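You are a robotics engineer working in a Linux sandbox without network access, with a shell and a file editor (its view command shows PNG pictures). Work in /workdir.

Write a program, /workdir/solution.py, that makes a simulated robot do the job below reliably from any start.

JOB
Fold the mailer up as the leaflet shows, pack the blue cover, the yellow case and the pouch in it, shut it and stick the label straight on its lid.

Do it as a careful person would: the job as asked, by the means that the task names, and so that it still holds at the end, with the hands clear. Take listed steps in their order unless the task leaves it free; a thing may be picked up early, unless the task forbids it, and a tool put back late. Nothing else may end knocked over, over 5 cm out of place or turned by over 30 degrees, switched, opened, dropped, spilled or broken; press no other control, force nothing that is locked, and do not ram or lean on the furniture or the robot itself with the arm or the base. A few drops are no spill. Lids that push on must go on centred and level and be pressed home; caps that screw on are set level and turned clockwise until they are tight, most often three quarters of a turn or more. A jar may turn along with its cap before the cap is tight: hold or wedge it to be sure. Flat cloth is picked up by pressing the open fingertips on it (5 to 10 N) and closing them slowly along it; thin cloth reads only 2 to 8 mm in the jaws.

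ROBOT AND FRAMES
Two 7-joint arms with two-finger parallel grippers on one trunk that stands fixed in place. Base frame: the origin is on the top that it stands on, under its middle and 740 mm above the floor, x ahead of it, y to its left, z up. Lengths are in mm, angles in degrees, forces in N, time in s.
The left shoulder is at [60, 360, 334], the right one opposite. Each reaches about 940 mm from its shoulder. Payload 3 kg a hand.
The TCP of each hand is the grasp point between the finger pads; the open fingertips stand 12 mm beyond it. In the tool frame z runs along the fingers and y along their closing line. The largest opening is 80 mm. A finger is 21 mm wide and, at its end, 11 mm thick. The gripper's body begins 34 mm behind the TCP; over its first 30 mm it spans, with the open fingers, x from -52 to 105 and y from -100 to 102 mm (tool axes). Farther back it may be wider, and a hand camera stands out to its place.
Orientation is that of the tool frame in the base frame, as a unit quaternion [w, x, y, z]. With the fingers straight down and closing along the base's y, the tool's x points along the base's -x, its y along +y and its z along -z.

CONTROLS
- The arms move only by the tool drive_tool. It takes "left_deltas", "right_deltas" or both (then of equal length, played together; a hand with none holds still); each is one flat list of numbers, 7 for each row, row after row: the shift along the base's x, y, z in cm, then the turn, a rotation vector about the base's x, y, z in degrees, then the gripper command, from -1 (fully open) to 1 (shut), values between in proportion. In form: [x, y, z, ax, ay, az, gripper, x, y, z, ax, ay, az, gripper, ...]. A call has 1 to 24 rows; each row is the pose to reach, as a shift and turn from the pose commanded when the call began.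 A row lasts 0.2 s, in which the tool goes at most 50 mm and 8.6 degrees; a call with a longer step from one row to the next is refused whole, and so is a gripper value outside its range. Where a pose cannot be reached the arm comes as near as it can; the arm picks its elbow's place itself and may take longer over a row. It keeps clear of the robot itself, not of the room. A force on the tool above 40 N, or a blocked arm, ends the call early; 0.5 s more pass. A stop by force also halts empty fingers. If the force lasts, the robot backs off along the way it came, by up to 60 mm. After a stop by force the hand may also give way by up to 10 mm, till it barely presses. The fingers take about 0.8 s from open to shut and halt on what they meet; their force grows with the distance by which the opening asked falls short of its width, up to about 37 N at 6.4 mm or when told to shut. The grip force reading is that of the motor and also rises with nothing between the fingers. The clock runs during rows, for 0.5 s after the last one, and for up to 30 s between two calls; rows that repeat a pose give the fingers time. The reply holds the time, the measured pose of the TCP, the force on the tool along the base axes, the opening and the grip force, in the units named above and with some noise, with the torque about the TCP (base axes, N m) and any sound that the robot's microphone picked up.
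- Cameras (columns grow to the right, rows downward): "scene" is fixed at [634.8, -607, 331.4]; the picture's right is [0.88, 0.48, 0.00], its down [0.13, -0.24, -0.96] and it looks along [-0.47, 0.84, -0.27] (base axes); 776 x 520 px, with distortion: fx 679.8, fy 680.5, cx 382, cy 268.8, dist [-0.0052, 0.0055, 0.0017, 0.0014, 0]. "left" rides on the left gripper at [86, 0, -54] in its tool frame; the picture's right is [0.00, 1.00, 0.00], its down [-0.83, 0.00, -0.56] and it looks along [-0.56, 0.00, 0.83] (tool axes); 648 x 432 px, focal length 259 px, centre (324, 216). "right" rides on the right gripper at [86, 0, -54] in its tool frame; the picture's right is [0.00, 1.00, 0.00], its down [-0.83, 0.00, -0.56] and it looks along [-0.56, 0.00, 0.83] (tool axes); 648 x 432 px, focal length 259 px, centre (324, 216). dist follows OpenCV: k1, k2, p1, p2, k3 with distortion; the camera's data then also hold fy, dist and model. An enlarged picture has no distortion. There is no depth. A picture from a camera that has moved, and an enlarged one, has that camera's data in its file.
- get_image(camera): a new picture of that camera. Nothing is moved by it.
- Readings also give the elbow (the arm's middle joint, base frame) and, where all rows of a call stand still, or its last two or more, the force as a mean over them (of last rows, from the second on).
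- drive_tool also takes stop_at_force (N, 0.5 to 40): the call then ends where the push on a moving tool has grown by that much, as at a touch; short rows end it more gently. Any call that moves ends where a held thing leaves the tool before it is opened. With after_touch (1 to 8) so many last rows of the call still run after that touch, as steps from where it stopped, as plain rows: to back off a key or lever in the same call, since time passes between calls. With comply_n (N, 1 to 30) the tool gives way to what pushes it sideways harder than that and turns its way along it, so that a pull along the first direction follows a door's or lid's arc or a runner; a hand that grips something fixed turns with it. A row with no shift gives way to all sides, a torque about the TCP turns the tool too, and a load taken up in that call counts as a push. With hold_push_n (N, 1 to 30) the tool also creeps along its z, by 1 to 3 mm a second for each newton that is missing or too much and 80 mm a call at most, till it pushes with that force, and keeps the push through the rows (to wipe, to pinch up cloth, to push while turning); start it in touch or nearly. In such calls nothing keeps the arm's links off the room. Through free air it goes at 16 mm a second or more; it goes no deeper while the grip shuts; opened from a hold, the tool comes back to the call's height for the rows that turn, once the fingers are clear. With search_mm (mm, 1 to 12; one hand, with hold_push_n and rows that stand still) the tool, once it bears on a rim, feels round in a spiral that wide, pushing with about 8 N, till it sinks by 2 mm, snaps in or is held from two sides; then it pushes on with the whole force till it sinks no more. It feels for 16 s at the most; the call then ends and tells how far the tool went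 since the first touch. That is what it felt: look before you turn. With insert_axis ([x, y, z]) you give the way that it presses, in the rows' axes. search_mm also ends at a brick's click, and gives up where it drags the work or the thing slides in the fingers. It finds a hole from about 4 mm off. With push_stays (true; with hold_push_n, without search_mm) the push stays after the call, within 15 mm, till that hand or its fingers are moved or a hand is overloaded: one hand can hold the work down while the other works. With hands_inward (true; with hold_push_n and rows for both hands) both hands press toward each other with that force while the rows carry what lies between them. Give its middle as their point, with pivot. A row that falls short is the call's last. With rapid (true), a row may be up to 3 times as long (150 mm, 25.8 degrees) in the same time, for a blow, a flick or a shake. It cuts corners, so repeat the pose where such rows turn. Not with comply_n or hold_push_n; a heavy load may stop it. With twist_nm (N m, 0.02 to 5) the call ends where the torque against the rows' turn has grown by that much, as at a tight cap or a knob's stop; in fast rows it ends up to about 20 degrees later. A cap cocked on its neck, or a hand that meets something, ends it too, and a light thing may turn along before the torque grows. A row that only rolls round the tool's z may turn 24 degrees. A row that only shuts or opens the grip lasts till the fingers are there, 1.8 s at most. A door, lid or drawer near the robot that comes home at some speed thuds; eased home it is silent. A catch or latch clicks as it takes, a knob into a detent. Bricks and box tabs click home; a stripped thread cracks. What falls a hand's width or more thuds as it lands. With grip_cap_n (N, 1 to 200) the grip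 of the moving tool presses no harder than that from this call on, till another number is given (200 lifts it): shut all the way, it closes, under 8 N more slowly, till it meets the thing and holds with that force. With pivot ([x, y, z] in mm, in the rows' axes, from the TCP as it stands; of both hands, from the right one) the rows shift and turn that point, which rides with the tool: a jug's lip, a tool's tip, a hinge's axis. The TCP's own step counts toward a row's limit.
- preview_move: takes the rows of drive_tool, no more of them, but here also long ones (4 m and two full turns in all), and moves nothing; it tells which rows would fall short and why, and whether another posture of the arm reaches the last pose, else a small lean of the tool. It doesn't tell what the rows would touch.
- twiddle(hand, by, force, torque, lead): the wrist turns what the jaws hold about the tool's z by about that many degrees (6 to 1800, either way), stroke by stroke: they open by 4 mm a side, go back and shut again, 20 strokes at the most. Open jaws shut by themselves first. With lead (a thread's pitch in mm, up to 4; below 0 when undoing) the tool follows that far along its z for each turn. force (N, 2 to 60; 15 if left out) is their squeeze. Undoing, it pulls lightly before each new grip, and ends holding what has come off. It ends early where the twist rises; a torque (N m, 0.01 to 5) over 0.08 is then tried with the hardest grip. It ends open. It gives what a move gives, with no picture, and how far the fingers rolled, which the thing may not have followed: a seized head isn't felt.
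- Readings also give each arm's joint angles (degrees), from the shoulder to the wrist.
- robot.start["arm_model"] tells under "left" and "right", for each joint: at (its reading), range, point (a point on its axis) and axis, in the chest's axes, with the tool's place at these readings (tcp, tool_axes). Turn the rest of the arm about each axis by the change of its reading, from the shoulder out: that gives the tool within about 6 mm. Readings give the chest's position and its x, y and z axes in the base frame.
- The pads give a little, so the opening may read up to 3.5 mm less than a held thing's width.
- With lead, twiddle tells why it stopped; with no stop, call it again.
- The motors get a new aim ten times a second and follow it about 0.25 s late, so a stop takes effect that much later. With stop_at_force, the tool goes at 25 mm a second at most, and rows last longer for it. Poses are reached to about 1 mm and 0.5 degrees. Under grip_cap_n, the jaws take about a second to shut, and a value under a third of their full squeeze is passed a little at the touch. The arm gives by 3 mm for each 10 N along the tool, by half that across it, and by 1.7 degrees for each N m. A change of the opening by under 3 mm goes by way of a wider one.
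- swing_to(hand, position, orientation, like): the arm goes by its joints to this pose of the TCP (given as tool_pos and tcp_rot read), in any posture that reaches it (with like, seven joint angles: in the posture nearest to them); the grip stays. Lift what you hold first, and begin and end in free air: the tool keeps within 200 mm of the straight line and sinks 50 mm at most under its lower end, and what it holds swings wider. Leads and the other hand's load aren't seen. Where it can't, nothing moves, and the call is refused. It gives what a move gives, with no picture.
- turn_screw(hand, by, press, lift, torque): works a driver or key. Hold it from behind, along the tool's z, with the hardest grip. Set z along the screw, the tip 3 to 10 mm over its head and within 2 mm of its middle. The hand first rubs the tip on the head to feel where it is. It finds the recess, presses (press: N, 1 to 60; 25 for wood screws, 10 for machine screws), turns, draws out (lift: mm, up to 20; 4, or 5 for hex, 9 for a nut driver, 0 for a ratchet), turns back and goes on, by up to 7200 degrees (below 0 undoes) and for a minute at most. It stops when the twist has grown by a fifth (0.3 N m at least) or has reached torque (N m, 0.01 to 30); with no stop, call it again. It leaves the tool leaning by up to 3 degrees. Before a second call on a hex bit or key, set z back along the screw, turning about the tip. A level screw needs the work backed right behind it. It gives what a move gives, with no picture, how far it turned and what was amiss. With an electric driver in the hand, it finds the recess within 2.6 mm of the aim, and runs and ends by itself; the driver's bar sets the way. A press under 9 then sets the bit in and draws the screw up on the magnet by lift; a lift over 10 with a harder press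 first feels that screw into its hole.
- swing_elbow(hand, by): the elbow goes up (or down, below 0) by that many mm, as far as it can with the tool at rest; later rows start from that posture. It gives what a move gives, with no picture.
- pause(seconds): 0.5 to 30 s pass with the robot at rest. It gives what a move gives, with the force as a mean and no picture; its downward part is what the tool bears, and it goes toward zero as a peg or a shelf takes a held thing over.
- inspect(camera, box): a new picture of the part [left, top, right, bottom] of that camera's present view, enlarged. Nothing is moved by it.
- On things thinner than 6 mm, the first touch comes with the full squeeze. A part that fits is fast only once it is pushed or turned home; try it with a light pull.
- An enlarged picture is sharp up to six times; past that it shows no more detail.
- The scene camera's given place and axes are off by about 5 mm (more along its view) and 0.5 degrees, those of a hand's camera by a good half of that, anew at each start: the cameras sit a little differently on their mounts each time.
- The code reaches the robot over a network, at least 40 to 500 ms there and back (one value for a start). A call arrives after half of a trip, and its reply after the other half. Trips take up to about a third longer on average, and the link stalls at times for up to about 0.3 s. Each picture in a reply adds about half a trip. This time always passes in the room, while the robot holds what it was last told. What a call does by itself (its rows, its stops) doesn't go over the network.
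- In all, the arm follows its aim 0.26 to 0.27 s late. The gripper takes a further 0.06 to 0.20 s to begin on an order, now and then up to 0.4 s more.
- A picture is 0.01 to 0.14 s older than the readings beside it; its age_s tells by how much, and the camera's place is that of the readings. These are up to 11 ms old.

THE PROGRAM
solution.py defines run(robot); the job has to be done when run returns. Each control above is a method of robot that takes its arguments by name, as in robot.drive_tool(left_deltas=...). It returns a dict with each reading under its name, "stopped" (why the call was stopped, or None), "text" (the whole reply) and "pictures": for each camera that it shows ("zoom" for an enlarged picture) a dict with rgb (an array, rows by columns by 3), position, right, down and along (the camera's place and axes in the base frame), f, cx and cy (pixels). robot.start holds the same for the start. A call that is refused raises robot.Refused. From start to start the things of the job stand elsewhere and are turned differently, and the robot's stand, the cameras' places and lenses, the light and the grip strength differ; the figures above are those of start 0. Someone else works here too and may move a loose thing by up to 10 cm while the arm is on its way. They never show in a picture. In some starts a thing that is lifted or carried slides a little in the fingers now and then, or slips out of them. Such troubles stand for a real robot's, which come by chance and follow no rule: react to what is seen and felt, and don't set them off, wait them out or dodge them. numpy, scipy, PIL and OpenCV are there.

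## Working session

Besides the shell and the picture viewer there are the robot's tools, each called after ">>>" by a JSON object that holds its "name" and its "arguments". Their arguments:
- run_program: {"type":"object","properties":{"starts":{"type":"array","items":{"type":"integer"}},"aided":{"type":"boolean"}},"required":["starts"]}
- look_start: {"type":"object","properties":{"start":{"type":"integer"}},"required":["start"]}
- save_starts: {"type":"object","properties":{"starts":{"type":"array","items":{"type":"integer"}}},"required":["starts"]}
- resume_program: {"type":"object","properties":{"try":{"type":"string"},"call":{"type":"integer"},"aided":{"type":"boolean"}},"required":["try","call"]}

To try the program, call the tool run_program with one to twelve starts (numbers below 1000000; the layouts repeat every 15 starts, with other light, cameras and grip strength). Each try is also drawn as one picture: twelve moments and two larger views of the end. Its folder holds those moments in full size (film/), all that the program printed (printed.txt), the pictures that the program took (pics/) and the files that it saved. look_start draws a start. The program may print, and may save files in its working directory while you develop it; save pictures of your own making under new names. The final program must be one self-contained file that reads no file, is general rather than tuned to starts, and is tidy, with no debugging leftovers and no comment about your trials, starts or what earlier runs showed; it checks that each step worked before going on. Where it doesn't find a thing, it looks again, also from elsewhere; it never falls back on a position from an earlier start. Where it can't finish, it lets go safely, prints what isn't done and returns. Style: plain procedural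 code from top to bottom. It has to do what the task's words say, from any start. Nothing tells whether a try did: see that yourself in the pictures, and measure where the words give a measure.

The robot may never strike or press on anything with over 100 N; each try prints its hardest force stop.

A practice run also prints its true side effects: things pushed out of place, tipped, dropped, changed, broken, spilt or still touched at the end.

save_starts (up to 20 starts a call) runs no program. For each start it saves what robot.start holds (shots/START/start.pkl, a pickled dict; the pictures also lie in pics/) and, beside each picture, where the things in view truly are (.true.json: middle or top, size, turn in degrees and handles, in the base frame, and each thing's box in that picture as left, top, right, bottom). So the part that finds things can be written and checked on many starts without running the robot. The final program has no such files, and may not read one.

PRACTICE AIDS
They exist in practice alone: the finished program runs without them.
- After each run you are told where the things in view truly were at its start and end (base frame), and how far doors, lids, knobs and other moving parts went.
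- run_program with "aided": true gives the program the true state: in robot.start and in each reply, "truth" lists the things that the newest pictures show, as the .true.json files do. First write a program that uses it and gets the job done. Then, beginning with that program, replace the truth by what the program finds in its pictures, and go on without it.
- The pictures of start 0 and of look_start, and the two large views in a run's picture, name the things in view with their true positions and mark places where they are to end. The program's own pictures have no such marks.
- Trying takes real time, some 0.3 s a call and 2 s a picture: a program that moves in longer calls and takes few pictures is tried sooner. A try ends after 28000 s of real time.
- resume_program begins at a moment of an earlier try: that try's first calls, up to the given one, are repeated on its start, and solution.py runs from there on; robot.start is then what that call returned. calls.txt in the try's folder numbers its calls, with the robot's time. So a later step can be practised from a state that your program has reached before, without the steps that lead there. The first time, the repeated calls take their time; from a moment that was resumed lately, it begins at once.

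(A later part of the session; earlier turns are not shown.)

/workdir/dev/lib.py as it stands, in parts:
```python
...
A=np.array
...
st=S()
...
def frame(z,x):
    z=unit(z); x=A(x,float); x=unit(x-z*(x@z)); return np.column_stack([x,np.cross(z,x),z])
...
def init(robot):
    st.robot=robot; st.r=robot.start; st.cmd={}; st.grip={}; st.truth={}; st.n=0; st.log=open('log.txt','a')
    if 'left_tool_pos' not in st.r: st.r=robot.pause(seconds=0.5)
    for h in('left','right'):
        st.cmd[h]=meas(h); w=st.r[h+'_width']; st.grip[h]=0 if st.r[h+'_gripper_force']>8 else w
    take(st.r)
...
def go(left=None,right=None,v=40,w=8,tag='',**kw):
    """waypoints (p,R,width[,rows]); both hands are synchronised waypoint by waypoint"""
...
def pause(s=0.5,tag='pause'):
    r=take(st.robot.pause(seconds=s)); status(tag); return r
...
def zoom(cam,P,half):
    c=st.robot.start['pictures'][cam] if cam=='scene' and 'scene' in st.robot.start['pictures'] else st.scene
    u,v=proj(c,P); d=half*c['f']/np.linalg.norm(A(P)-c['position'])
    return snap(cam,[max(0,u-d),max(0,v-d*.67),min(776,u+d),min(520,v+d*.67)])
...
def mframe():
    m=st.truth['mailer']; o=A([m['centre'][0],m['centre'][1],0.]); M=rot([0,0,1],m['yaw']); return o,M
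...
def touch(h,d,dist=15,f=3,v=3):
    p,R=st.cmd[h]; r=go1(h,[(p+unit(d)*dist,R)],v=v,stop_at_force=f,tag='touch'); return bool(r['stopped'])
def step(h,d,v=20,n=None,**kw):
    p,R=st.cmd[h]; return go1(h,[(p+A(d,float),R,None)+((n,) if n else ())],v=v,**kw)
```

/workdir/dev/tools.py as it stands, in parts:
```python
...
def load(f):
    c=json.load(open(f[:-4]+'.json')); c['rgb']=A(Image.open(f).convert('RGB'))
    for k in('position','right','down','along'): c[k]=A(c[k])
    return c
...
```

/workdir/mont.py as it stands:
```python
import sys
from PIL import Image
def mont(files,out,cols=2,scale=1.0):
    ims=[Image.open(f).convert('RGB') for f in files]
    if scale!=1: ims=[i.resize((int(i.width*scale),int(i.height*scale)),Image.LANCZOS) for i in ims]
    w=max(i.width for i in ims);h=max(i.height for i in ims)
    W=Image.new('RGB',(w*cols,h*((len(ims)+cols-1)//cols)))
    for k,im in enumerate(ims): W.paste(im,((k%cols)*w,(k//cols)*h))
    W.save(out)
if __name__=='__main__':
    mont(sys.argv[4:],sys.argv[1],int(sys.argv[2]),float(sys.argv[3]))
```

View /tmp/a.png

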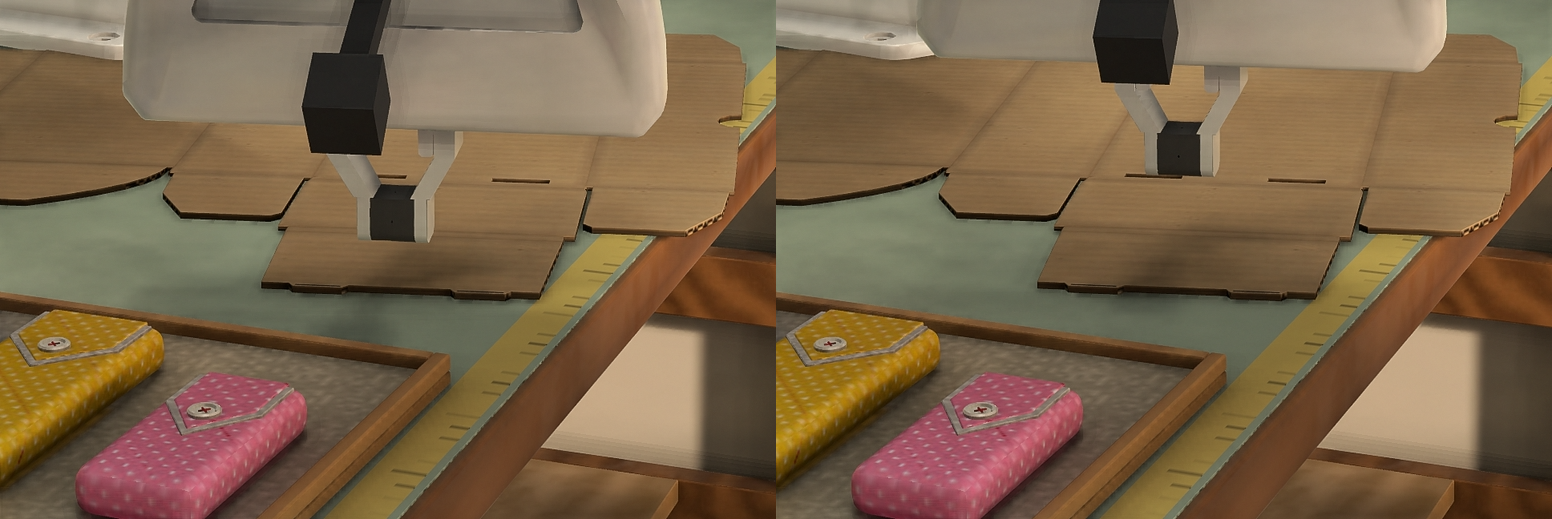

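```bash
cd /workdir; cat dev/lib.py; cat show.sh; cat solution.py; ls runs
```

```text
import numpy as np, json, pickle
from scipy.spatial.transform import Rotation as Rot
from PIL import Image
A=np.array
class S: pass
st=S()
def unit(v):
    v=A(v,float); return v/np.linalg.norm(v)
def rot(axis,deg): return Rot.from_rotvec(unit(axis)*np.radians(deg)).as_matrix()
def frame(z,x):
    z=unit(z); x=A(x,float); x=unit(x-z*(x@z)); return np.column_stack([x,np.cross(z,x),z])
def az(d): return A([np.cos(np.radians(d)),np.sin(np.radians(d)),0])
def down(psi): return frame([0,0,-1],az(psi))
def meas(h,r=None):
    r=r or st.r; q=r[h+'_tcp_rot']
    return A(r[h+'_tool_pos'],float),Rot.from_quat([q[1],q[2],q[3],q[0]]).as_matrix()
def init(robot):
    st.robot=robot; st.r=robot.start; st.cmd={}; st.grip={}; st.truth={}; st.n=0; st.log=open('log.txt','a')
    if 'left_tool_pos' not in st.r: st.r=robot.pause(seconds=0.5)
    for h in('left','right'):
        st.cmd[h]=meas(h); w=st.r[h+'_width']; st.grip[h]=0 if st.r[h+'_gripper_force']>8 else w
    take(st.r)
def log(*a):
    print(*a,file=st.log,flush=True)
def take(r):
    if 'left_tool_pos' in r: st.r=r
    for t in r.get('truth') or []: st.truth[t['name']]=t
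    st.seen=[t['name'] for t in r.get('truth') or []]
    st.n+=1
    return r
def angles():
    s=''
    for n in sorted(st.seen):
        t=st.truth[n]
        if 'now' in t: s+=' %s=%.0f'%(''.join(w[0] for w in n.split()[1:])+('t' if 'tuck' in n else ''),t['now'])
    m=st.truth.get('mailer')
    if m: s='M%s y%.0f t%s'%([int(v) for v in m['centre']],m['yaw'],m['tilt'])+s
    return s
def status(tag,hands=('left','right')):
    r=st.r; s='[%d t%.0f] %s'%(st.n-1,r['time'],tag)
    for h in hands:
        f=r.get(h+'_mean force',r[h+'_wrist_force'])
        s+=' | %s %s F%s w%.1f'%(h[0].upper(),np.round(r[h+'_tool_pos'],1).tolist(),np.round(f,1).tolist(),r[h+'_width'])
    if r['stopped']: s+=' STOP:'+('touch' if 'as was asked' in r['stopped'] else r['stopped'][:150])
    extra=[k+':'+str(r[k]) for k in r if not k.startswith(('left_','right_','chest','left joints','right joints','stopped in','stops so far')) and k not in('stopped','text','time','truth','pictures')]
    log(s,' '.join(extra),'\n      ',angles())
def expand(h,wps,v,w):
    p,R=st.cmd[h]; g=st.grip[h]; out=[]
    for wp in wps:
        p1=p if wp[0] is None else A(wp[0],float); R1=R if wp[1] is None else wp[1]
        g1=g if len(wp)<3 or wp[2] is None else wp[2]
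        out.append((p,R,p1,R1,g1,wp[3] if len(wp)>3 else max(1,int(np.ceil(max(np.linalg.norm(p1-p)/v,np.degrees(Rot.from_matrix(R1@R.T).magnitude())/w)-1e-6)))))
        p,R,g=p1,R1,g1
    return out
def go(left=None,right=None,v=40,w=8,tag='',**kw):
    """waypoints (p,R,width[,rows]); both hands are synchronised waypoint by waypoint"""
    W={h:x for h,x in(('left',left),('right',right)) if x}
    seg={h:expand(h,x,v,w) for h,x in W.items()}
    rows={h:[] for h in W}
    for i in range(max(len(s) for s in seg.values())):
        n=max(s[i][5] for s in seg.values() if i<len(s))
        for h,s in seg.items():
            if i>=len(s): rows[h]+=[rows[h][-1]]*n; continue
            p,R,p1,R1,g,_=s[i]; rv=Rot.from_matrix(R1@R.T).as_rotvec()
            rows[h]+=[(p+(p1-p)*k/n,Rot.from_rotvec(rv*k/n).as_matrix()@R,g) for k in range(1,n+1)]
    N=len(next(iter(rows.values())))
    for a in range(0,N,24):
        args={}
        for h in W:
            p0,R0=st.cmd[h]
            args[h+'_deltas']=[float(x) for p,R,g in rows[h][a:a+24] for x in [*(p-p0)/10,*np.degrees(Rot.from_matrix(R@R0.T).as_rotvec()),np.clip(1-g/40,-1,1)]]
        r=take(st.robot.drive_tool(**args,**kw))
        for h in W:
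            p,R,g=rows[h][a:a+24][-1]; st.grip[h]=g
            pm,Rm=meas(h); f=A(r[h+'_wrist_force'])
            err=np.linalg.norm(pm-p); 
            if r['stopped'] or kw.get('hold_push_n') or kw.get('comply_n') or err>4+0.35*np.linalg.norm(f):
                if not r['stopped']: log('   resync',h,np.round(pm-p,1))
                st.cmd[h]=(pm,Rm)
            else: st.cmd[h]=(p,R)
        status(tag,W)
        if r['stopped']: break
    return r
def go1(h,wps,**kw): return go(**{h:wps},**kw)
def swing(h,p,R,like=None,tag='swing'):
    q=Rot.from_matrix(R).as_quat()
    kw={} if like is None else {'like':[float(x) for x in like]}
    r=take(st.robot.swing_to(hand=h,position=[float(x) for x in p],orientation=[float(q[3]),*map(float,q[:3])],**kw))
    st.cmd[h]=(A(p,float),R) if np.linalg.norm(meas(h)[0]-p)<3 else meas(h)
    status(tag+' q=%s'%r[h+'_joint angles'],[h]); return r
def pause(s=0.5,tag='pause'):
    r=take(st.robot.pause(seconds=s)); status(tag); return r
def snap(cam,box=None):
    r=take(st.robot.get_image(camera=cam) if box is None else st.robot.inspect(camera=cam,box=[int(b) for b in box]))
    log('[%d] snap'%(st.n-1),cam,'\n      ',angles())
    return r['pictures'][cam if box is None else 'zoom']
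def proj(c,P):
    d=A(P,float)-A(c['position']); z=d@A(c['along'])
    return np.stack([c['cx']+c['f']*(d@A(c['right']))/z,c['cy']+c.get('fy',c['f'])*(d@A(c['down']))/z],-1)
def zoom(cam,P,half):
    c=st.robot.start['pictures'][cam] if cam=='scene' and 'scene' in st.robot.start['pictures'] else st.scene
    u,v=proj(c,P); d=half*c['f']/np.linalg.norm(A(P)-c['position'])
    return snap(cam,[max(0,u-d),max(0,v-d*.67),min(776,u+d),min(520,v+d*.67)])
def lookpose(c,u,tilt=0):
    """hand pose that puts its camera at c looking straight down, fingers toward azimuth u"""
    uu=az(u); Z=A([0,0,1.])
    R=frame(-0.8267*Z+0.5625*uu,0.5625*Z+0.8267*uu)
    R=rot(np.cross(uu,Z),tilt)@R
    return A(c,float)-R@A([86,0,-54.]),R
def mframe():
    m=st.truth['mailer']; o=A([m['centre'][0],m['centre'][1],0.]); M=rot([0,0,1],m['yaw']); return o,M
def arc(p,R,c,ax,a0,a1,step=6):
    n=max(1,int(np.ceil(abs(a1-a0)/step)))
    return [(c+rot(ax,a)@(p-c),rot(ax,a)@R,None,1) for a in np.linspace(a0,a1,n+1)[1:]]
def moment(h): 
    return np.round(st.r[h+'_moment'],2).tolist()
Z=A([0,0,1.])
def touch(h,d,dist=15,f=3,v=3):
    p,R=st.cmd[h]; r=go1(h,[(p+unit(d)*dist,R)],v=v,stop_at_force=f,tag='touch'); return bool(r['stopped'])
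def step(h,d,v=20,n=None,**kw):
    p,R=st.cmd[h]; return go1(h,[(p+A(d,float),R,None)+((n,) if n else ())],v=v,**kw)
#!/bin/bash
# show.sh [scale] [cols]: log and montage of the newest run
cd /workdir; d=${D:-$(ls -d runs/* | tail -1)}; echo $d; [ -z "$NOLOG" ] && cat $d/log.txt | tail -${N:-200}; tail -5 $d/printed.txt
rm -f /tmp/a.png; python3 mont.py /tmp/a.png ${2:-3} ${1:-0.66} $(ls $d/pics/*.png | grep -v '/000_' | tail -${P:-12})
import sys; sys.path.insert(0,'/workdir/dev')
from lib import *
def run(robot):
    init(robot); st.scene=robot.start['pictures']['scene']
    o,M=mframe(); X,Y,Z=M.T
    RL=frame(-Z-0.3*X,X); pl=o+20*X+15*Z
    go(left=[(pl+A([60,60,120]),RL,70),(pl+10*Z,RL,70)])
    touch('left',-Z); step('left',-5*Z,n=2)
    R=frame(-Z,-X); p=o-(238+10.5+8)*X+12*Z
    go(right=[(p+100*Z,R,0),(p+8*Z,R,0)])
    touch('right',-Z,f=2); step('right',.5*Z,n=2)
    touch('right',X,f=3,v=2); step('right',1*X,n=2); pause()
    for k in range(6):
        step('right',4*Z+(.3+k*.6)*X,v=2)
    zoom('scene',p+30*X,150)
    for k in range(3):
        step('right',5*Z+10*X,v=4)
    zoom('scene',p+30*X,150)
002_start1
003_start1
004_start2
005_start11
006_start11
007_start11
008_start11
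009_start1
010_start1
011_start1
012_start0
013_start2
```

View /workdir/start0/pics/000_scene.png

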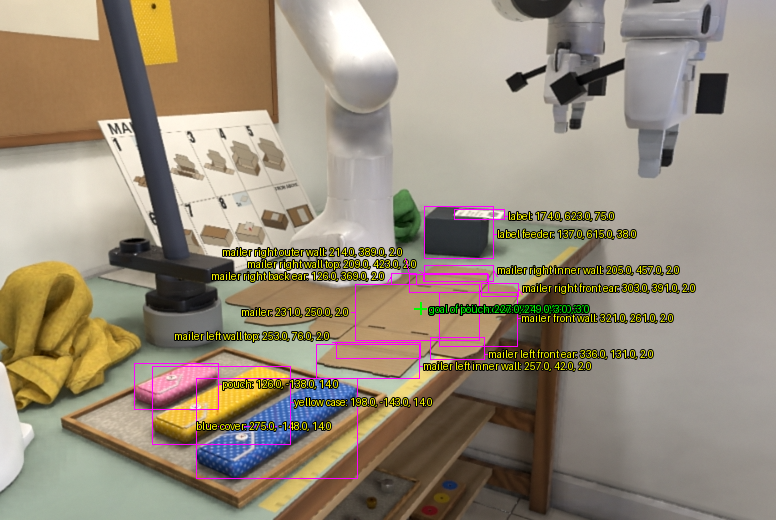

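```bash
cd /workdir; ls runs/002_start1/pics runs/003_start1/pics runs/004_start2/pics; cat dev/tools.py; cat dev/kin.py; cat shots/0/pics/000_scene.true.json | head -c 6000
```

```text
runs/002_start1/pics:
000_left.json
000_left.png
000_right.json
000_right.png
000_scene.json
000_scene.png
001_zoom.json
001_zoom.png
002_zoom.json
002_zoom.png
003_zoom.json
003_zoom.png
004_zoom.json
004_zoom.png
005_zoom.json
005_zoom.png
006_zoom.json
006_zoom.png
007_zoom.json
007_zoom.png

runs/003_start1/pics:
000_left.json
000_left.png
000_right.json
000_right.png
000_scene.json
000_scene.png
005_right.json
005_right.png

runs/004_start2/pics:
000_left.json
000_left.png
000_right.json
000_right.png
000_scene.json
000_scene.png
002_right.json
002_right.png
003_zoom.json
003_zoom.png
004_scene.json
004_scene.png
006_right.json
006_right.png
007_zoom.json
007_zoom.png
008_zoom.json
008_zoom.png
009_zoom.json
009_zoom.png
010_zoom.json
010_zoom.png
import numpy as np, json, cv2
from PIL import Image
A=np.array
def load(f):
    c=json.load(open(f[:-4]+'.json')); c['rgb']=A(Image.open(f).convert('RGB'))
    for k in('position','right','down','along'): c[k]=A(c[k])
    return c
def proj(c,P):
    d=A(P,float)-c['position']; z=d@c['along']
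    return np.stack([c['cx']+c['f']*(d@c['right'])/z,c['cy']+c.get('fy',c['f'])*(d@c['down'])/z],-1)
def rect(c,o,yaw,xr,yr,s,z=3):
    X,Y=np.meshgrid(np.arange(xr[0],xr[1],1/s),np.arange(yr[1],yr[0],-1/s))
    a=np.radians(yaw)
    P=np.stack([o[0]+X*np.cos(a)-Y*np.sin(a),o[1]+X*np.sin(a)+Y*np.cos(a),X*0+z],-1)
    uv=proj(c,P).astype(np.float32)
    return cv2.remap(c['rgb'],uv[...,0]-.5,uv[...,1]-.5,cv2.INTER_CUBIC)
def grid(im,xr,yr,s,step=20):
    im=im.copy(); ov=im.copy()
    for x in range(int(np.ceil(xr[0]/step))*step,xr[1],step):
        u=int((x-xr[0])*s); cv2.line(ov,(u,0),(u,im.shape[0]),(0,0,255),1); cv2.putText(im,str(x),(u+1,10),0,.35,(255,255,0),1)
    for y in range(int(np.ceil(yr[0]/step))*step,yr[1],step):
        v=int((yr[1]-y)*s); cv2.line(ov,(0,v),(im.shape[1],v),(0,0,255),1); cv2.putText(im,str(y),(1,v-1),0,.35,(255,255,0),1)
    return cv2.addWeighted(im,.8,ov,.2,0)
import numpy as np, pickle
from scipy.spatial.transform import Rotation as Rot
A=np.array
MODEL=pickle.load(open('/workdir/shots/0/start.pkl','rb'))['arm_model']
CH=A([0,0,334.])
def rod(a,t):
    K=A([[0,-a[2],a[1]],[a[2],0,-a[0]],[-a[1],a[0],0]]); return np.eye(3)+np.sin(t)*K+(1-np.cos(t))*K@K
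def fk(h,q):
    m=MODEL[h]; R=np.eye(3); t=np.zeros(3); P=[];W=[]
    for i in range(7):
        p=A(m['point'][i]); a=A(m['axis'][i]); a=a/np.linalg.norm(a)
        P.append(R@p+t+CH); W.append(R@a)
        Q=rod(a,np.radians(q[i]-m['at'][i])); t=t+R@(p-Q@p); R=R@Q
    return R@A(m['tcp'])+t+CH,R@A(m['tool_axes']).T,A(P),A(W)
def ik(h,p,R,q0,it=80,center=0.05):
    rg=A(MODEL[h]['range']); q=A(q0,float); mid=rg.mean(1); half=(rg[:,1]-rg[:,0])/2
    for k in range(it):
        t,Q,P,W=fk(h,q)
        e=np.r_[(p-t)/300,Rot.from_matrix(R@Q.T).as_rotvec()]
        J=np.vstack([np.cross(W,t-P).T/300,W.T])
        Ji=J.T@np.linalg.inv(J@J.T+1e-4*np.eye(6))
        u=(q-mid)/half
        d=Ji@e-(np.eye(7)-Ji@J)@(center*u**3*(k<it-10)*3)
        d*=min(1,0.3/max(1e-9,abs(d).max()))
        q=np.clip(q+np.degrees(d),rg[:,0],rg[:,1])
        if center==0 and np.linalg.norm(e)<1e-4: break
    t,Q,P,W=fk(h,q)
    err=np.linalg.norm(p-t)+np.degrees(Rot.from_matrix(R@Q.T).magnitude())*3
    return q,err,np.minimum(q-rg[:,0],rg[:,1]-q).min()
def solutions(h,p,R,n=12,seed=0):
    rg=A(MODEL[h]['range']); r=np.random.default_rng(seed); out=[]
    for k in range(n):
        q0=A([r.uniform(-60,100),r.uniform(-30,60),r.uniform(-40,40),r.uniform(80,160),r.uniform(-120,120),r.uniform(0,150),r.uniform(-190,100)])
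        q,e,m=ik(h,A(p,float),R,q0)
        if e<1 and not any(abs(q-o[0]).max()<25 for o in out): out.append((np.round(q),round(m)))
    return sorted(out,key=lambda o:-o[1])
{"time_s": 0.0, "things": [{"name": "mailer", "centre": [231.0, 250.0, 2.0], "size": [216.0, 118.0, 3.0], "yaw": 97.0, "tilt": 0, "foot_top_z": [0.0, 3.0], "box": [355, 284, 479, 340]}, {"name": "blue cover", "centre": [275.0, -148.0, 14.0], "size": [182.0, 50.0, 16.0], "yaw": -94.0, "tilt": 0, "foot_top_z": [6.0, 22.0], "box": [196, 378, 357, 478]}, {"name": "mailer inside", "top": [227.0, 249.0, 3.0], "size": [172.0, 91.0], "yaw": 97.0}, {"name": "yellow case", "centre": [198.0, -143.0, 14.0], "size": [150.0, 50.0, 16.0], "yaw": -94.0, "tilt": 0, "foot_top_z": [6.0, 22.0], "box": [152, 366, 290, 444]}, {"name": "pouch", "centre": [126.0, -138.0, 14.0], "size": [84.0, 42.0, 16.0], "yaw": -94.0, "tilt": 0, "foot_top_z": [6.0, 22.0], "box": [134, 363, 218, 409]}, {"name": "label", "centre": [174.0, 623.0, 75.0], "size": [70.0, 90.0, 0.0], "yaw": 103.0, "tilt": 0, "foot_top_z": [74.0, 76.0], "box": [454, 209, 504, 219]}, {"name": "mailer right front ear", "centre": [303.0, 391.0, 2.0], "handles": [[297.0, 411.0, 2.0]], "moves": "turns", "axis": [0.99, 0.12, 0.0], "pivot": [309.0, 365.0, 2.0], "now": -0.0, "shut_open": [90.0, 0.0], "box": [481, 283, 518, 296]}, {"name": "mailer right inner wall", "centre": [205.0, 457.0, 2.0], "handles": [[202.0, 480.0, 2.0]], "moves": "turns", "axis": [0.99, 0.12, 0.0], "pivot": [209.0, 426.0, 2.0], "now": 0.0, "shut_open": [90.0, 0.0], "box": [424, 265, 493, 281]}, {"name": "mailer right wall top", "centre": [209.0, 423.0, 2.0], "moves": "turns", "axis": [0.99, 0.12, 0.0], "pivot": [210.0, 420.0, 2.0], "now": 0.0, "shut_open": [90.0, 0.0], "box": [423, 273, 487, 281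]}, {"name": "label feeder", "centre": [137.0, 615.0, 38.0], "size": [120.0, 118.0, 75.0], "yaw": 103.0, "tilt": 0, "foot_top_z": [0.0, 75.0], "box": [424, 206, 493, 258]}, {"name": "mailer right outer wall", "centre": [214.0, 389.0, 2.0], "moves": "turns", "axis": [0.99, 0.12, 0.0], "pivot": [218.0, 357.0, 2.0], "now": -0.0, "shut_open": [90.0, 0.0], "box": [409, 274, 488, 292]}, {"name": "mailer left front ear", "centre": [336.0, 131.0, 2.0], "handles": [[335.0, 110.0, 2.0]], "moves": "turns", "axis": [-0.99, -0.12, 0.0], "pivot": [335.0, 157.0, 2.0], "now": -0.0, "shut_open": [90.0, 0.0], "box": [430, 337, 484, 359]}, {"name": "mailer front wall", "centre": [321.0, 261.0, 2.0], "moves": "turns", "axis": [0.12, -0.99, 0.0], "pivot": [290.0, 257.0, 2.0], "now": 0.0, "shut_open": [90.0, 0.0], "box": [439, 292, 517, 346]}, {"name": "mailer right back ear", "centre": [126.0, 369.0, 2.0], "handles": [[128.0, 390.0, 2.0]], "moves": "turns", "axis": [0.99, 0.12, 0.0], "pivot": [127.0, 342.0, 2.0], "now": 0.0, "shut_open": [90.0, 0.0], "box": [391, 273, 416, 284]}, {"name": "mailer left wall top", "centre": [253.0, 76.0, 2.0], "moves": "turns", "axis": [-0.99, -0.12, 0.0], "pivot": [252.0, 80.0, 2.0], "now": 0.0, "shut_open": [90.0, 0.0], "box": [336, 342, 420, 358]}, {"name": "mailer left inner wall", "centre": [257.0, 42.0, 2.0], "handles": [[260.0, 19.0, 2.0]], "moves": "turns", "axis": [-0.99, -0.12, 0.0], "pivot": [253.0, 73.0, 2.0], "now": 0.0, "shut_open": [90.0, 0.0], "box": [316, 344, 419, 378]}]}
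```

```bash
cd /workdir; python3 mont.py /tmp/a.png 2 1 runs/004_start2/pics/002_right.png runs/004_start2/pics/006_right.png runs/002_start1/pics/001_zoom.png runs/002_start1/pics/002_zoom.png; python3 - <<'E'
import json
for s in range(15):
    t={x['name']:x for x in json.load(open(f'/workdir/shots/{s}/pics/000_scene.true.json'))['things']}
    print(s,[(n[:6],t[n]['centre'][:2],t[n]['yaw']) for n in('mailer','blue cover','yellow case','pouch','label feeder','label') if n in t])
E
```

```text
0 [('mailer', [231.0, 250.0], 97.0), ('blue c', [275.0, -148.0], -94.0), ('yellow', [198.0, -143.0], -94.0), ('pouch', [126.0, -138.0], -94.0), ('label ', [137.0, 615.0], 103.0), ('label', [174.0, 623.0], 103.0)]
1 [('mailer', [221.0, 233.0], 92.0), ('blue c', [115.0, -141.0], 93.0), ('yellow', [191.0, -138.0], 93.0), ('pouch', [264.0, -134.0], 93.0), ('label ', [198.0, 627.0], 101.0), ('label', [236.0, 634.0], 101.0)]
2 [('mailer', [275.0, 225.0], 102.0), ('blue c', [180.0, -182.0], 89.0), ('yellow', [257.0, -183.0], 89.0), ('pouch', [330.0, -184.0], 89.0), ('label ', [254.0, 612.0], 123.0), ('label', [286.0, 633.0], 123.0)]
3 [('mailer', [197.0, 250.0], 84.0), ('blue c', [135.0, -125.0], 89.0), ('yellow', [212.0, -126.0], 89.0), ('pouch', [285.0, -126.0], 89.0), ('label ', [153.0, 611.0], 117.0), ('label', [187.0, 628.0], 117.0)]
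4 [('mailer', [219.0, 200.0], 59.0), ('blue c', [314.0, -185.0], -93.0), ('yellow', [237.0, -181.0], -93.0), ('pouch', [164.0, -178.0], -93.0), ('label ', [211.0, 549.0], 105.0), ('label', [248.0, 559.0], 105.0)]
5 [('mailer', [220.0, 238.0], 102.0), ('blue c', [107.0, -162.0], 90.0), ('yellow', [184.0, -163.0], 90.0), ('pouch', [257.0, -163.0], 90.0), ('label ', [198.0, 605.0], 60.0), ('label', [231.0, 586.0], 60.0)]
6 [('mailer', [218.0, 275.0], 71.0), ('blue c', [127.0, -148.0], 87.0), ('yellow', [204.0, -151.0], 87.0), ('pouch', [277.0, -155.0], 87.0), ('label ', [205.0, 595.0], 66.0), ('label', [240.0, 579.0], 66.0)]
7 [('mailer', [210.0, 211.0], 92.0), ('blue c', [175.0, -166.0], 78.0), ('yellow', [250.0, -182.0], 78.0), ('pouch', [322.0, -197.0], 78.0), ('label ', [210.0, 546.0], 97.0), ('label', [248.0, 551.0], 97.0)]
8 [('mailer', [242.0, 245.0], 103.0), ('blue c', [115.0, -142.0], 95.0), ('yellow', [192.0, -134.0], 95.0), ('pouch', [264.0, -128.0], 95.0), ('label', [148.0, 624.0], 63.0)]
9 [('mailer', [244.0, 242.0], 92.0), ('blue c', [112.0, -153.0], 89.0), ('yellow', [189.0, -154.0], 89.0), ('pouch', [262.0, -155.0], 89.0), ('label ', [203.0, 575.0], 90.0), ('label', [241.0, 575.0], 90.0)]
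10 [('mailer', [229.0, 233.0], 96.0), ('blue c', [265.0, -143.0], -88.0), ('yellow', [188.0, -146.0], -88.0), ('pouch', [115.0, -149.0], -88.0), ('label ', [125.0, 619.0], 98.0), ('label', [162.0, 624.0], 98.0)]
11 [('mailer', [254.0, 264.0], 91.0), ('blue c', [135.0, -120.0], 88.0), ('yellow', [212.0, -122.0], 88.0), ('pouch', [285.0, -124.0], 88.0), ('label ', [196.0, 594.0], 101.0), ('label', [233.0, 601.0], 101.0)]
12 [('mailer', [209.0, 259.0], 81.0), ('blue c', [170.0, -76.0], -1.0), ('yellow', [168.0, -153.0], -1.0), ('pouch', [167.0, -226.0], -1.0), ('label ', [187.0, 631.0], 68.0), ('label', [222.0, 616.0], 68.0)]
13 [('mailer', [256.0, 202.0], 99.0), ('blue c', [108.0, -155.0], 82.0), ('yellow', [184.0, -166.0], 82.0), ('pouch', [256.0, -176.0], 82.0), ('label ', [208.0, 637.0], 67.0), ('label', [243.0, 623.0], 67.0)]
14 [('mailer', [244.0, 265.0], 83.0), ('blue c', [178.0, -57.0], -1.0), ('yellow', [176.0, -134.0], -1.0), ('pouch', [175.0, -207.0], -1.0), ('label ', [147.0, 627.0], 68.0), ('label', [182.0, 613.0], 68.0)]
```

View /tmp/a.png

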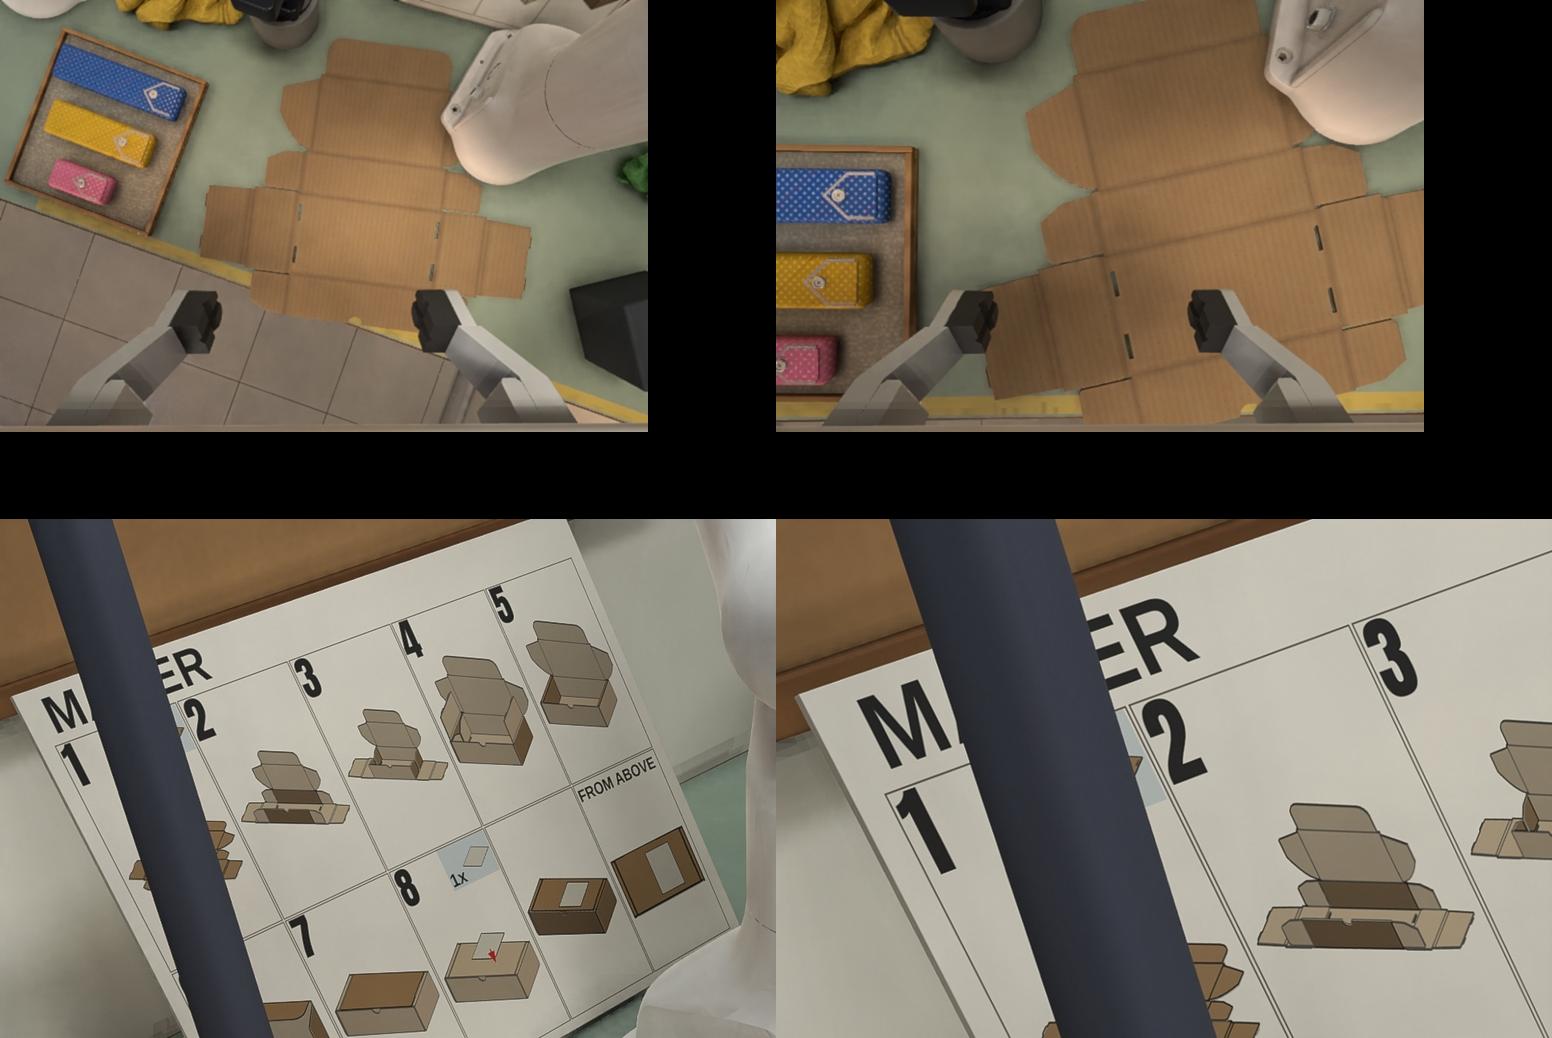

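```bash
cd /workdir; cat > solution.py <<'E'
import sys; sys.path.insert(0,'/workdir/dev')
from lib import *
def run(robot):
    init(robot); st.scene=robot.start['pictures']['scene']
    o,M=mframe(); X,Y,Z=M.T
    RL=frame(-Z+0.5*Y,Y); pl=o+50*X-20*Y+20*Z
    go(left=[(pl+A([80,30,120]),RL,70),(pl+10*Z,RL,70)])
    touch('left',-Z,dist=25); step('left',-7*Z,n=2)
    R=frame(-Z,-X); p=o-(238+10.5+5)*X+12*Z
    go(right=[(p+100*Z,R,0),(p+8*Z,R,0)])
    touch('right',-Z,f=2); step('right',.5*Z,n=2)
    touch('right',X,f=3,v=2); step('right',1*X,n=2); pause()
    for k in range(6):
        step('right',4*Z+(.3+k*.6)*X,v=2)
    zoom('scene',p+30*X,150)
    for k in range(3):
        step('right',5*Z+10*X,v=4)
    zoom('scene',p+30*X,150)
E
```

```text
(no output)
```

>>> {"name": "run_program", "arguments": {"starts": [11], "aided": true}}

```text
start 11: the program ran to its end; ended at 26 s after 20 calls; force stops 0; side effects: order box is still touched; picture: runs/014_start11/film.png
truly, at the start (base frame, mm): mailer middle [254.0, 264.0, 2.0], turned 91.0 degrees; blue cover middle [135.0, -120.0, 14.0], turned 88.0 degrees; mailer inside top [250.0, 263.0, 3.0], turned 91.0 degrees; yellow case middle [212.0, -122.0, 14.0], turned 88.0 degrees; pouch middle [285.0, -124.0, 14.0], turned 88.0 degrees; label middle [233.0, 601.0, 75.0], turned 101.0 degrees; mailer right front ear middle [341.0, 397.0, 2.0], turned to -0.0 degrees (shut 90.0, open 0.0); mailer right inner wall middle [250.0, 473.0, 2.0], turned to 0.0 degrees (shut 90.0, open 0.0); mailer right wall top middle [251.0, 438.0, 2.0], turned to 0.0 degrees (shut 90.0, open 0.0); mailer right outer wall middle [251.0, 403.0, 2.0], turned to -0.0 degrees (shut 90.0, open 0.0); mailer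 front wall middle [345.0, 265.0, 2.0], turned to -0.0 degrees (shut 90.0, open 0.0); label feeder middle [196.0, 594.0, 38.0], turned 101.0 degrees; mailer left front ear middle [346.0, 134.0, 2.0], turned to -0.0 degrees (shut 90.0, open 0.0); mailer right back ear middle [162.0, 393.0, 2.0], turned to 0.0 degrees (shut 90.0, open 0.0)
truly, at the end (base frame, mm): mailer middle [254.0, 266.0, 2.0], turned 91.0 degrees; blue cover middle [135.0, -120.0, 14.0], turned 88.0 degrees; mailer inside top [250.0, 266.0, 3.0], turned 91.0 degrees; yellow case middle [212.0, -122.0, 14.0], turned 88.0 degrees; pouch middle [285.0, -124.0, 14.0], turned 88.0 degrees; label middle [233.0, 601.0, 75.0], turned 101.0 degrees; mailer left inner wall middle [259.0, 57.0, 2.0], turned to -0.0 degrees (shut 90.0, open 0.0); mailer left wall top middle [258.0, 92.0, 2.0], turned to -0.0 degrees (shut 90.0, open 0.0); mailer front wall middle [344.0, 269.0, 2.0], turned to 0.0 degrees (shut 90.0, open 0.0); mailer left outer wall middle [257.0, 126.0, 2.0], turned to 0.0 degrees (shut 90.0, open 0.0); mailer right outer wall middle [250.0, 406.0, 2.0], turned to 0.0 degrees (shut 90.0, open 0.0); mailer right front ear middle [340.0, 400.0, 2.0], turned to 0.0 degrees (shut 90.0, open 0.0); mailer back wall middle [163.0, 264.0, 2.0], turned to -0.0 degrees (shut 90.0, open 0.0); mailer left back ear middle [168.0, 133.0, 2.0], turned to 0.0 degrees (shut 90.0, open 0.0); mailer left front ear middle [346.0, 137.0, 2.0], turned to 0.0 degrees (shut 90.0, open 0.0); mailer right wall top middle [250.0, 441.0, 2.0], turned to -0.0 degrees (shut 90.0, open 0.0)
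truly, parts that move: mailer right front ear turns from 90 (shut) to 0 (open) degrees: -0 at the start, -0 to -0 on the way, 0 at the end; mailer right inner wall turns from 90 (shut) to 0 (open) degrees: 0 at the start, 0 to 0 on the way, -0 at the end; mailer right wall top turns from 90 (shut) to 0 (open) degrees: 0 at the start, 0 to 0 on the way, -0 at the end; mailer right outer wall turns from 90 (shut) to 0 (open) degrees: -0 at the start, -0 to -0 on the way, 0 at the end; mailer front wall turns from 90 (shut) to 0 (open) degrees: -0 at the start, -0 to -0 on the way, 0 at the end; mailer left front ear turns from 90 (shut) to 0 (open) degrees: -0 at the start, -0 to -0 on the way, 0 at the end; mailer right back ear turns from 90 (shut) to 0 (open) degrees: 0 at the start, 0 to 0 on the way, 0 at the end; mailer back wall turns from 90 (shut) to 0 (open) degrees: -0 at the start, -0 to -0 on the way, -0 at the end
```

```bash
cd /workdir; ./show.sh 1 2 | sed -E 's/ [a-z]+=-?0//g' | paste - - | cut -c1-260
```

```text
runs/014_start11	[1 t3]  | L [275.4, 314.0, 28.5] F[-0.5, 0.4, -1.1] w69.9  
       M[254, 264, 2] y91 t0	[2 t4] touch | L [273.8, 314.2, 18.4] F[0.8, 0.7, 0.3] w69.9 STOP:touch  
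       M[254, 263, 2] y91 t0	[3 t5]  | L [273.8, 314.2, 17.9] F[-3.0, 2.7, 23.2] w69.9  
       M[254, 263, 2] y91 t0	[4 t9]  | R [257.3, 9.9, 19.7] F[-0.5, -0.1, 1.0] w0.0  
       M[254, 263, 2] y91 t0	[5 t10] touch | R [258.8, 11.2, 12.2] F[0.6, 0.2, 0.0] w0.0 STOP:touch  
       M[254, 263, 2] y91 t0	[6 t12]  | R [258.1, 10.4, 12.2] F[0.2, -0.4, 0.6] w0.0  
       M[254, 263, 2] y91 t0	[7 t13] touch | R [258.4, 14.8, 12.6] F[0.1, 0.2, -1.0] w0.0 STOP:touch  
       M[254, 265, 2] y91 t0	[8 t14]  | R [258.5, 16.1, 13.6] F[-0.2, -0.7, -0.6] w0.0  
       M[254, 266, 2] y91 t0	[9 t15] pause | L [274.0, 314.3, 18.4] F[0.2, -0.2, 0.4] w69.9 | R [258.5, 16.1, 13.6] F[-0.0, -0.1, 0.0] w0.0  
       M[254, 266, 2] y91 t0	[10 t16]  | R [259.0, 16.7, 17.6] F[0.3, -0.1, -0.2] w0.0  
       M[254, 266, 2] y91 t0	[11 t17]  | R [258.6, 17.1, 20.9] F[-0.3, -0.5, 0.2] w0.0  
       M[254, 266, 2] y91 t0	[12 t18]  | R [257.3, 18.9, 25.1] F[-0.2, -0.1, 1.0] w0.0  
       M[254, 266, 2] y91 t0	[13 t20]  | R [258.6, 20.8, 28.7] F[0.0, -0.2, 0.8] w0.0  
       M[254, 266, 2] y91 t0	[14 t21]  | R [258.3, 23.0, 32.7] F[0.5, -0.3, 1.2] w0.0  
       M[254, 266, 2] y91 t0	[15 t22]  | R [258.6, 27.1, 36.1] F[-0.8, -0.3, -0.4] w0.0  
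       M[254, 266, 2] y91 t0	[16] snap scene 
       M[254, 266, 2] y91 t0	[17 t23]  | R [258.8, 36.5, 42.7] F[-0.6, -0.6, -0.2] w0.0  
       M[254, 266, 2] y91 t0	[18 t24]  | R [257.9, 47.3, 47.9] F[0.0, 0.1, -0.2] w0.0  
       M[254, 266, 2] y91 t0	[19 t26]  | R [257.2, 57.1, 51.3] F[-1.0, -0.4, -0.4] w0.0  
       M[254, 266, 2] y91 t0	[20] snap scene 
       M[254, 266, 2] y91 t0	
```

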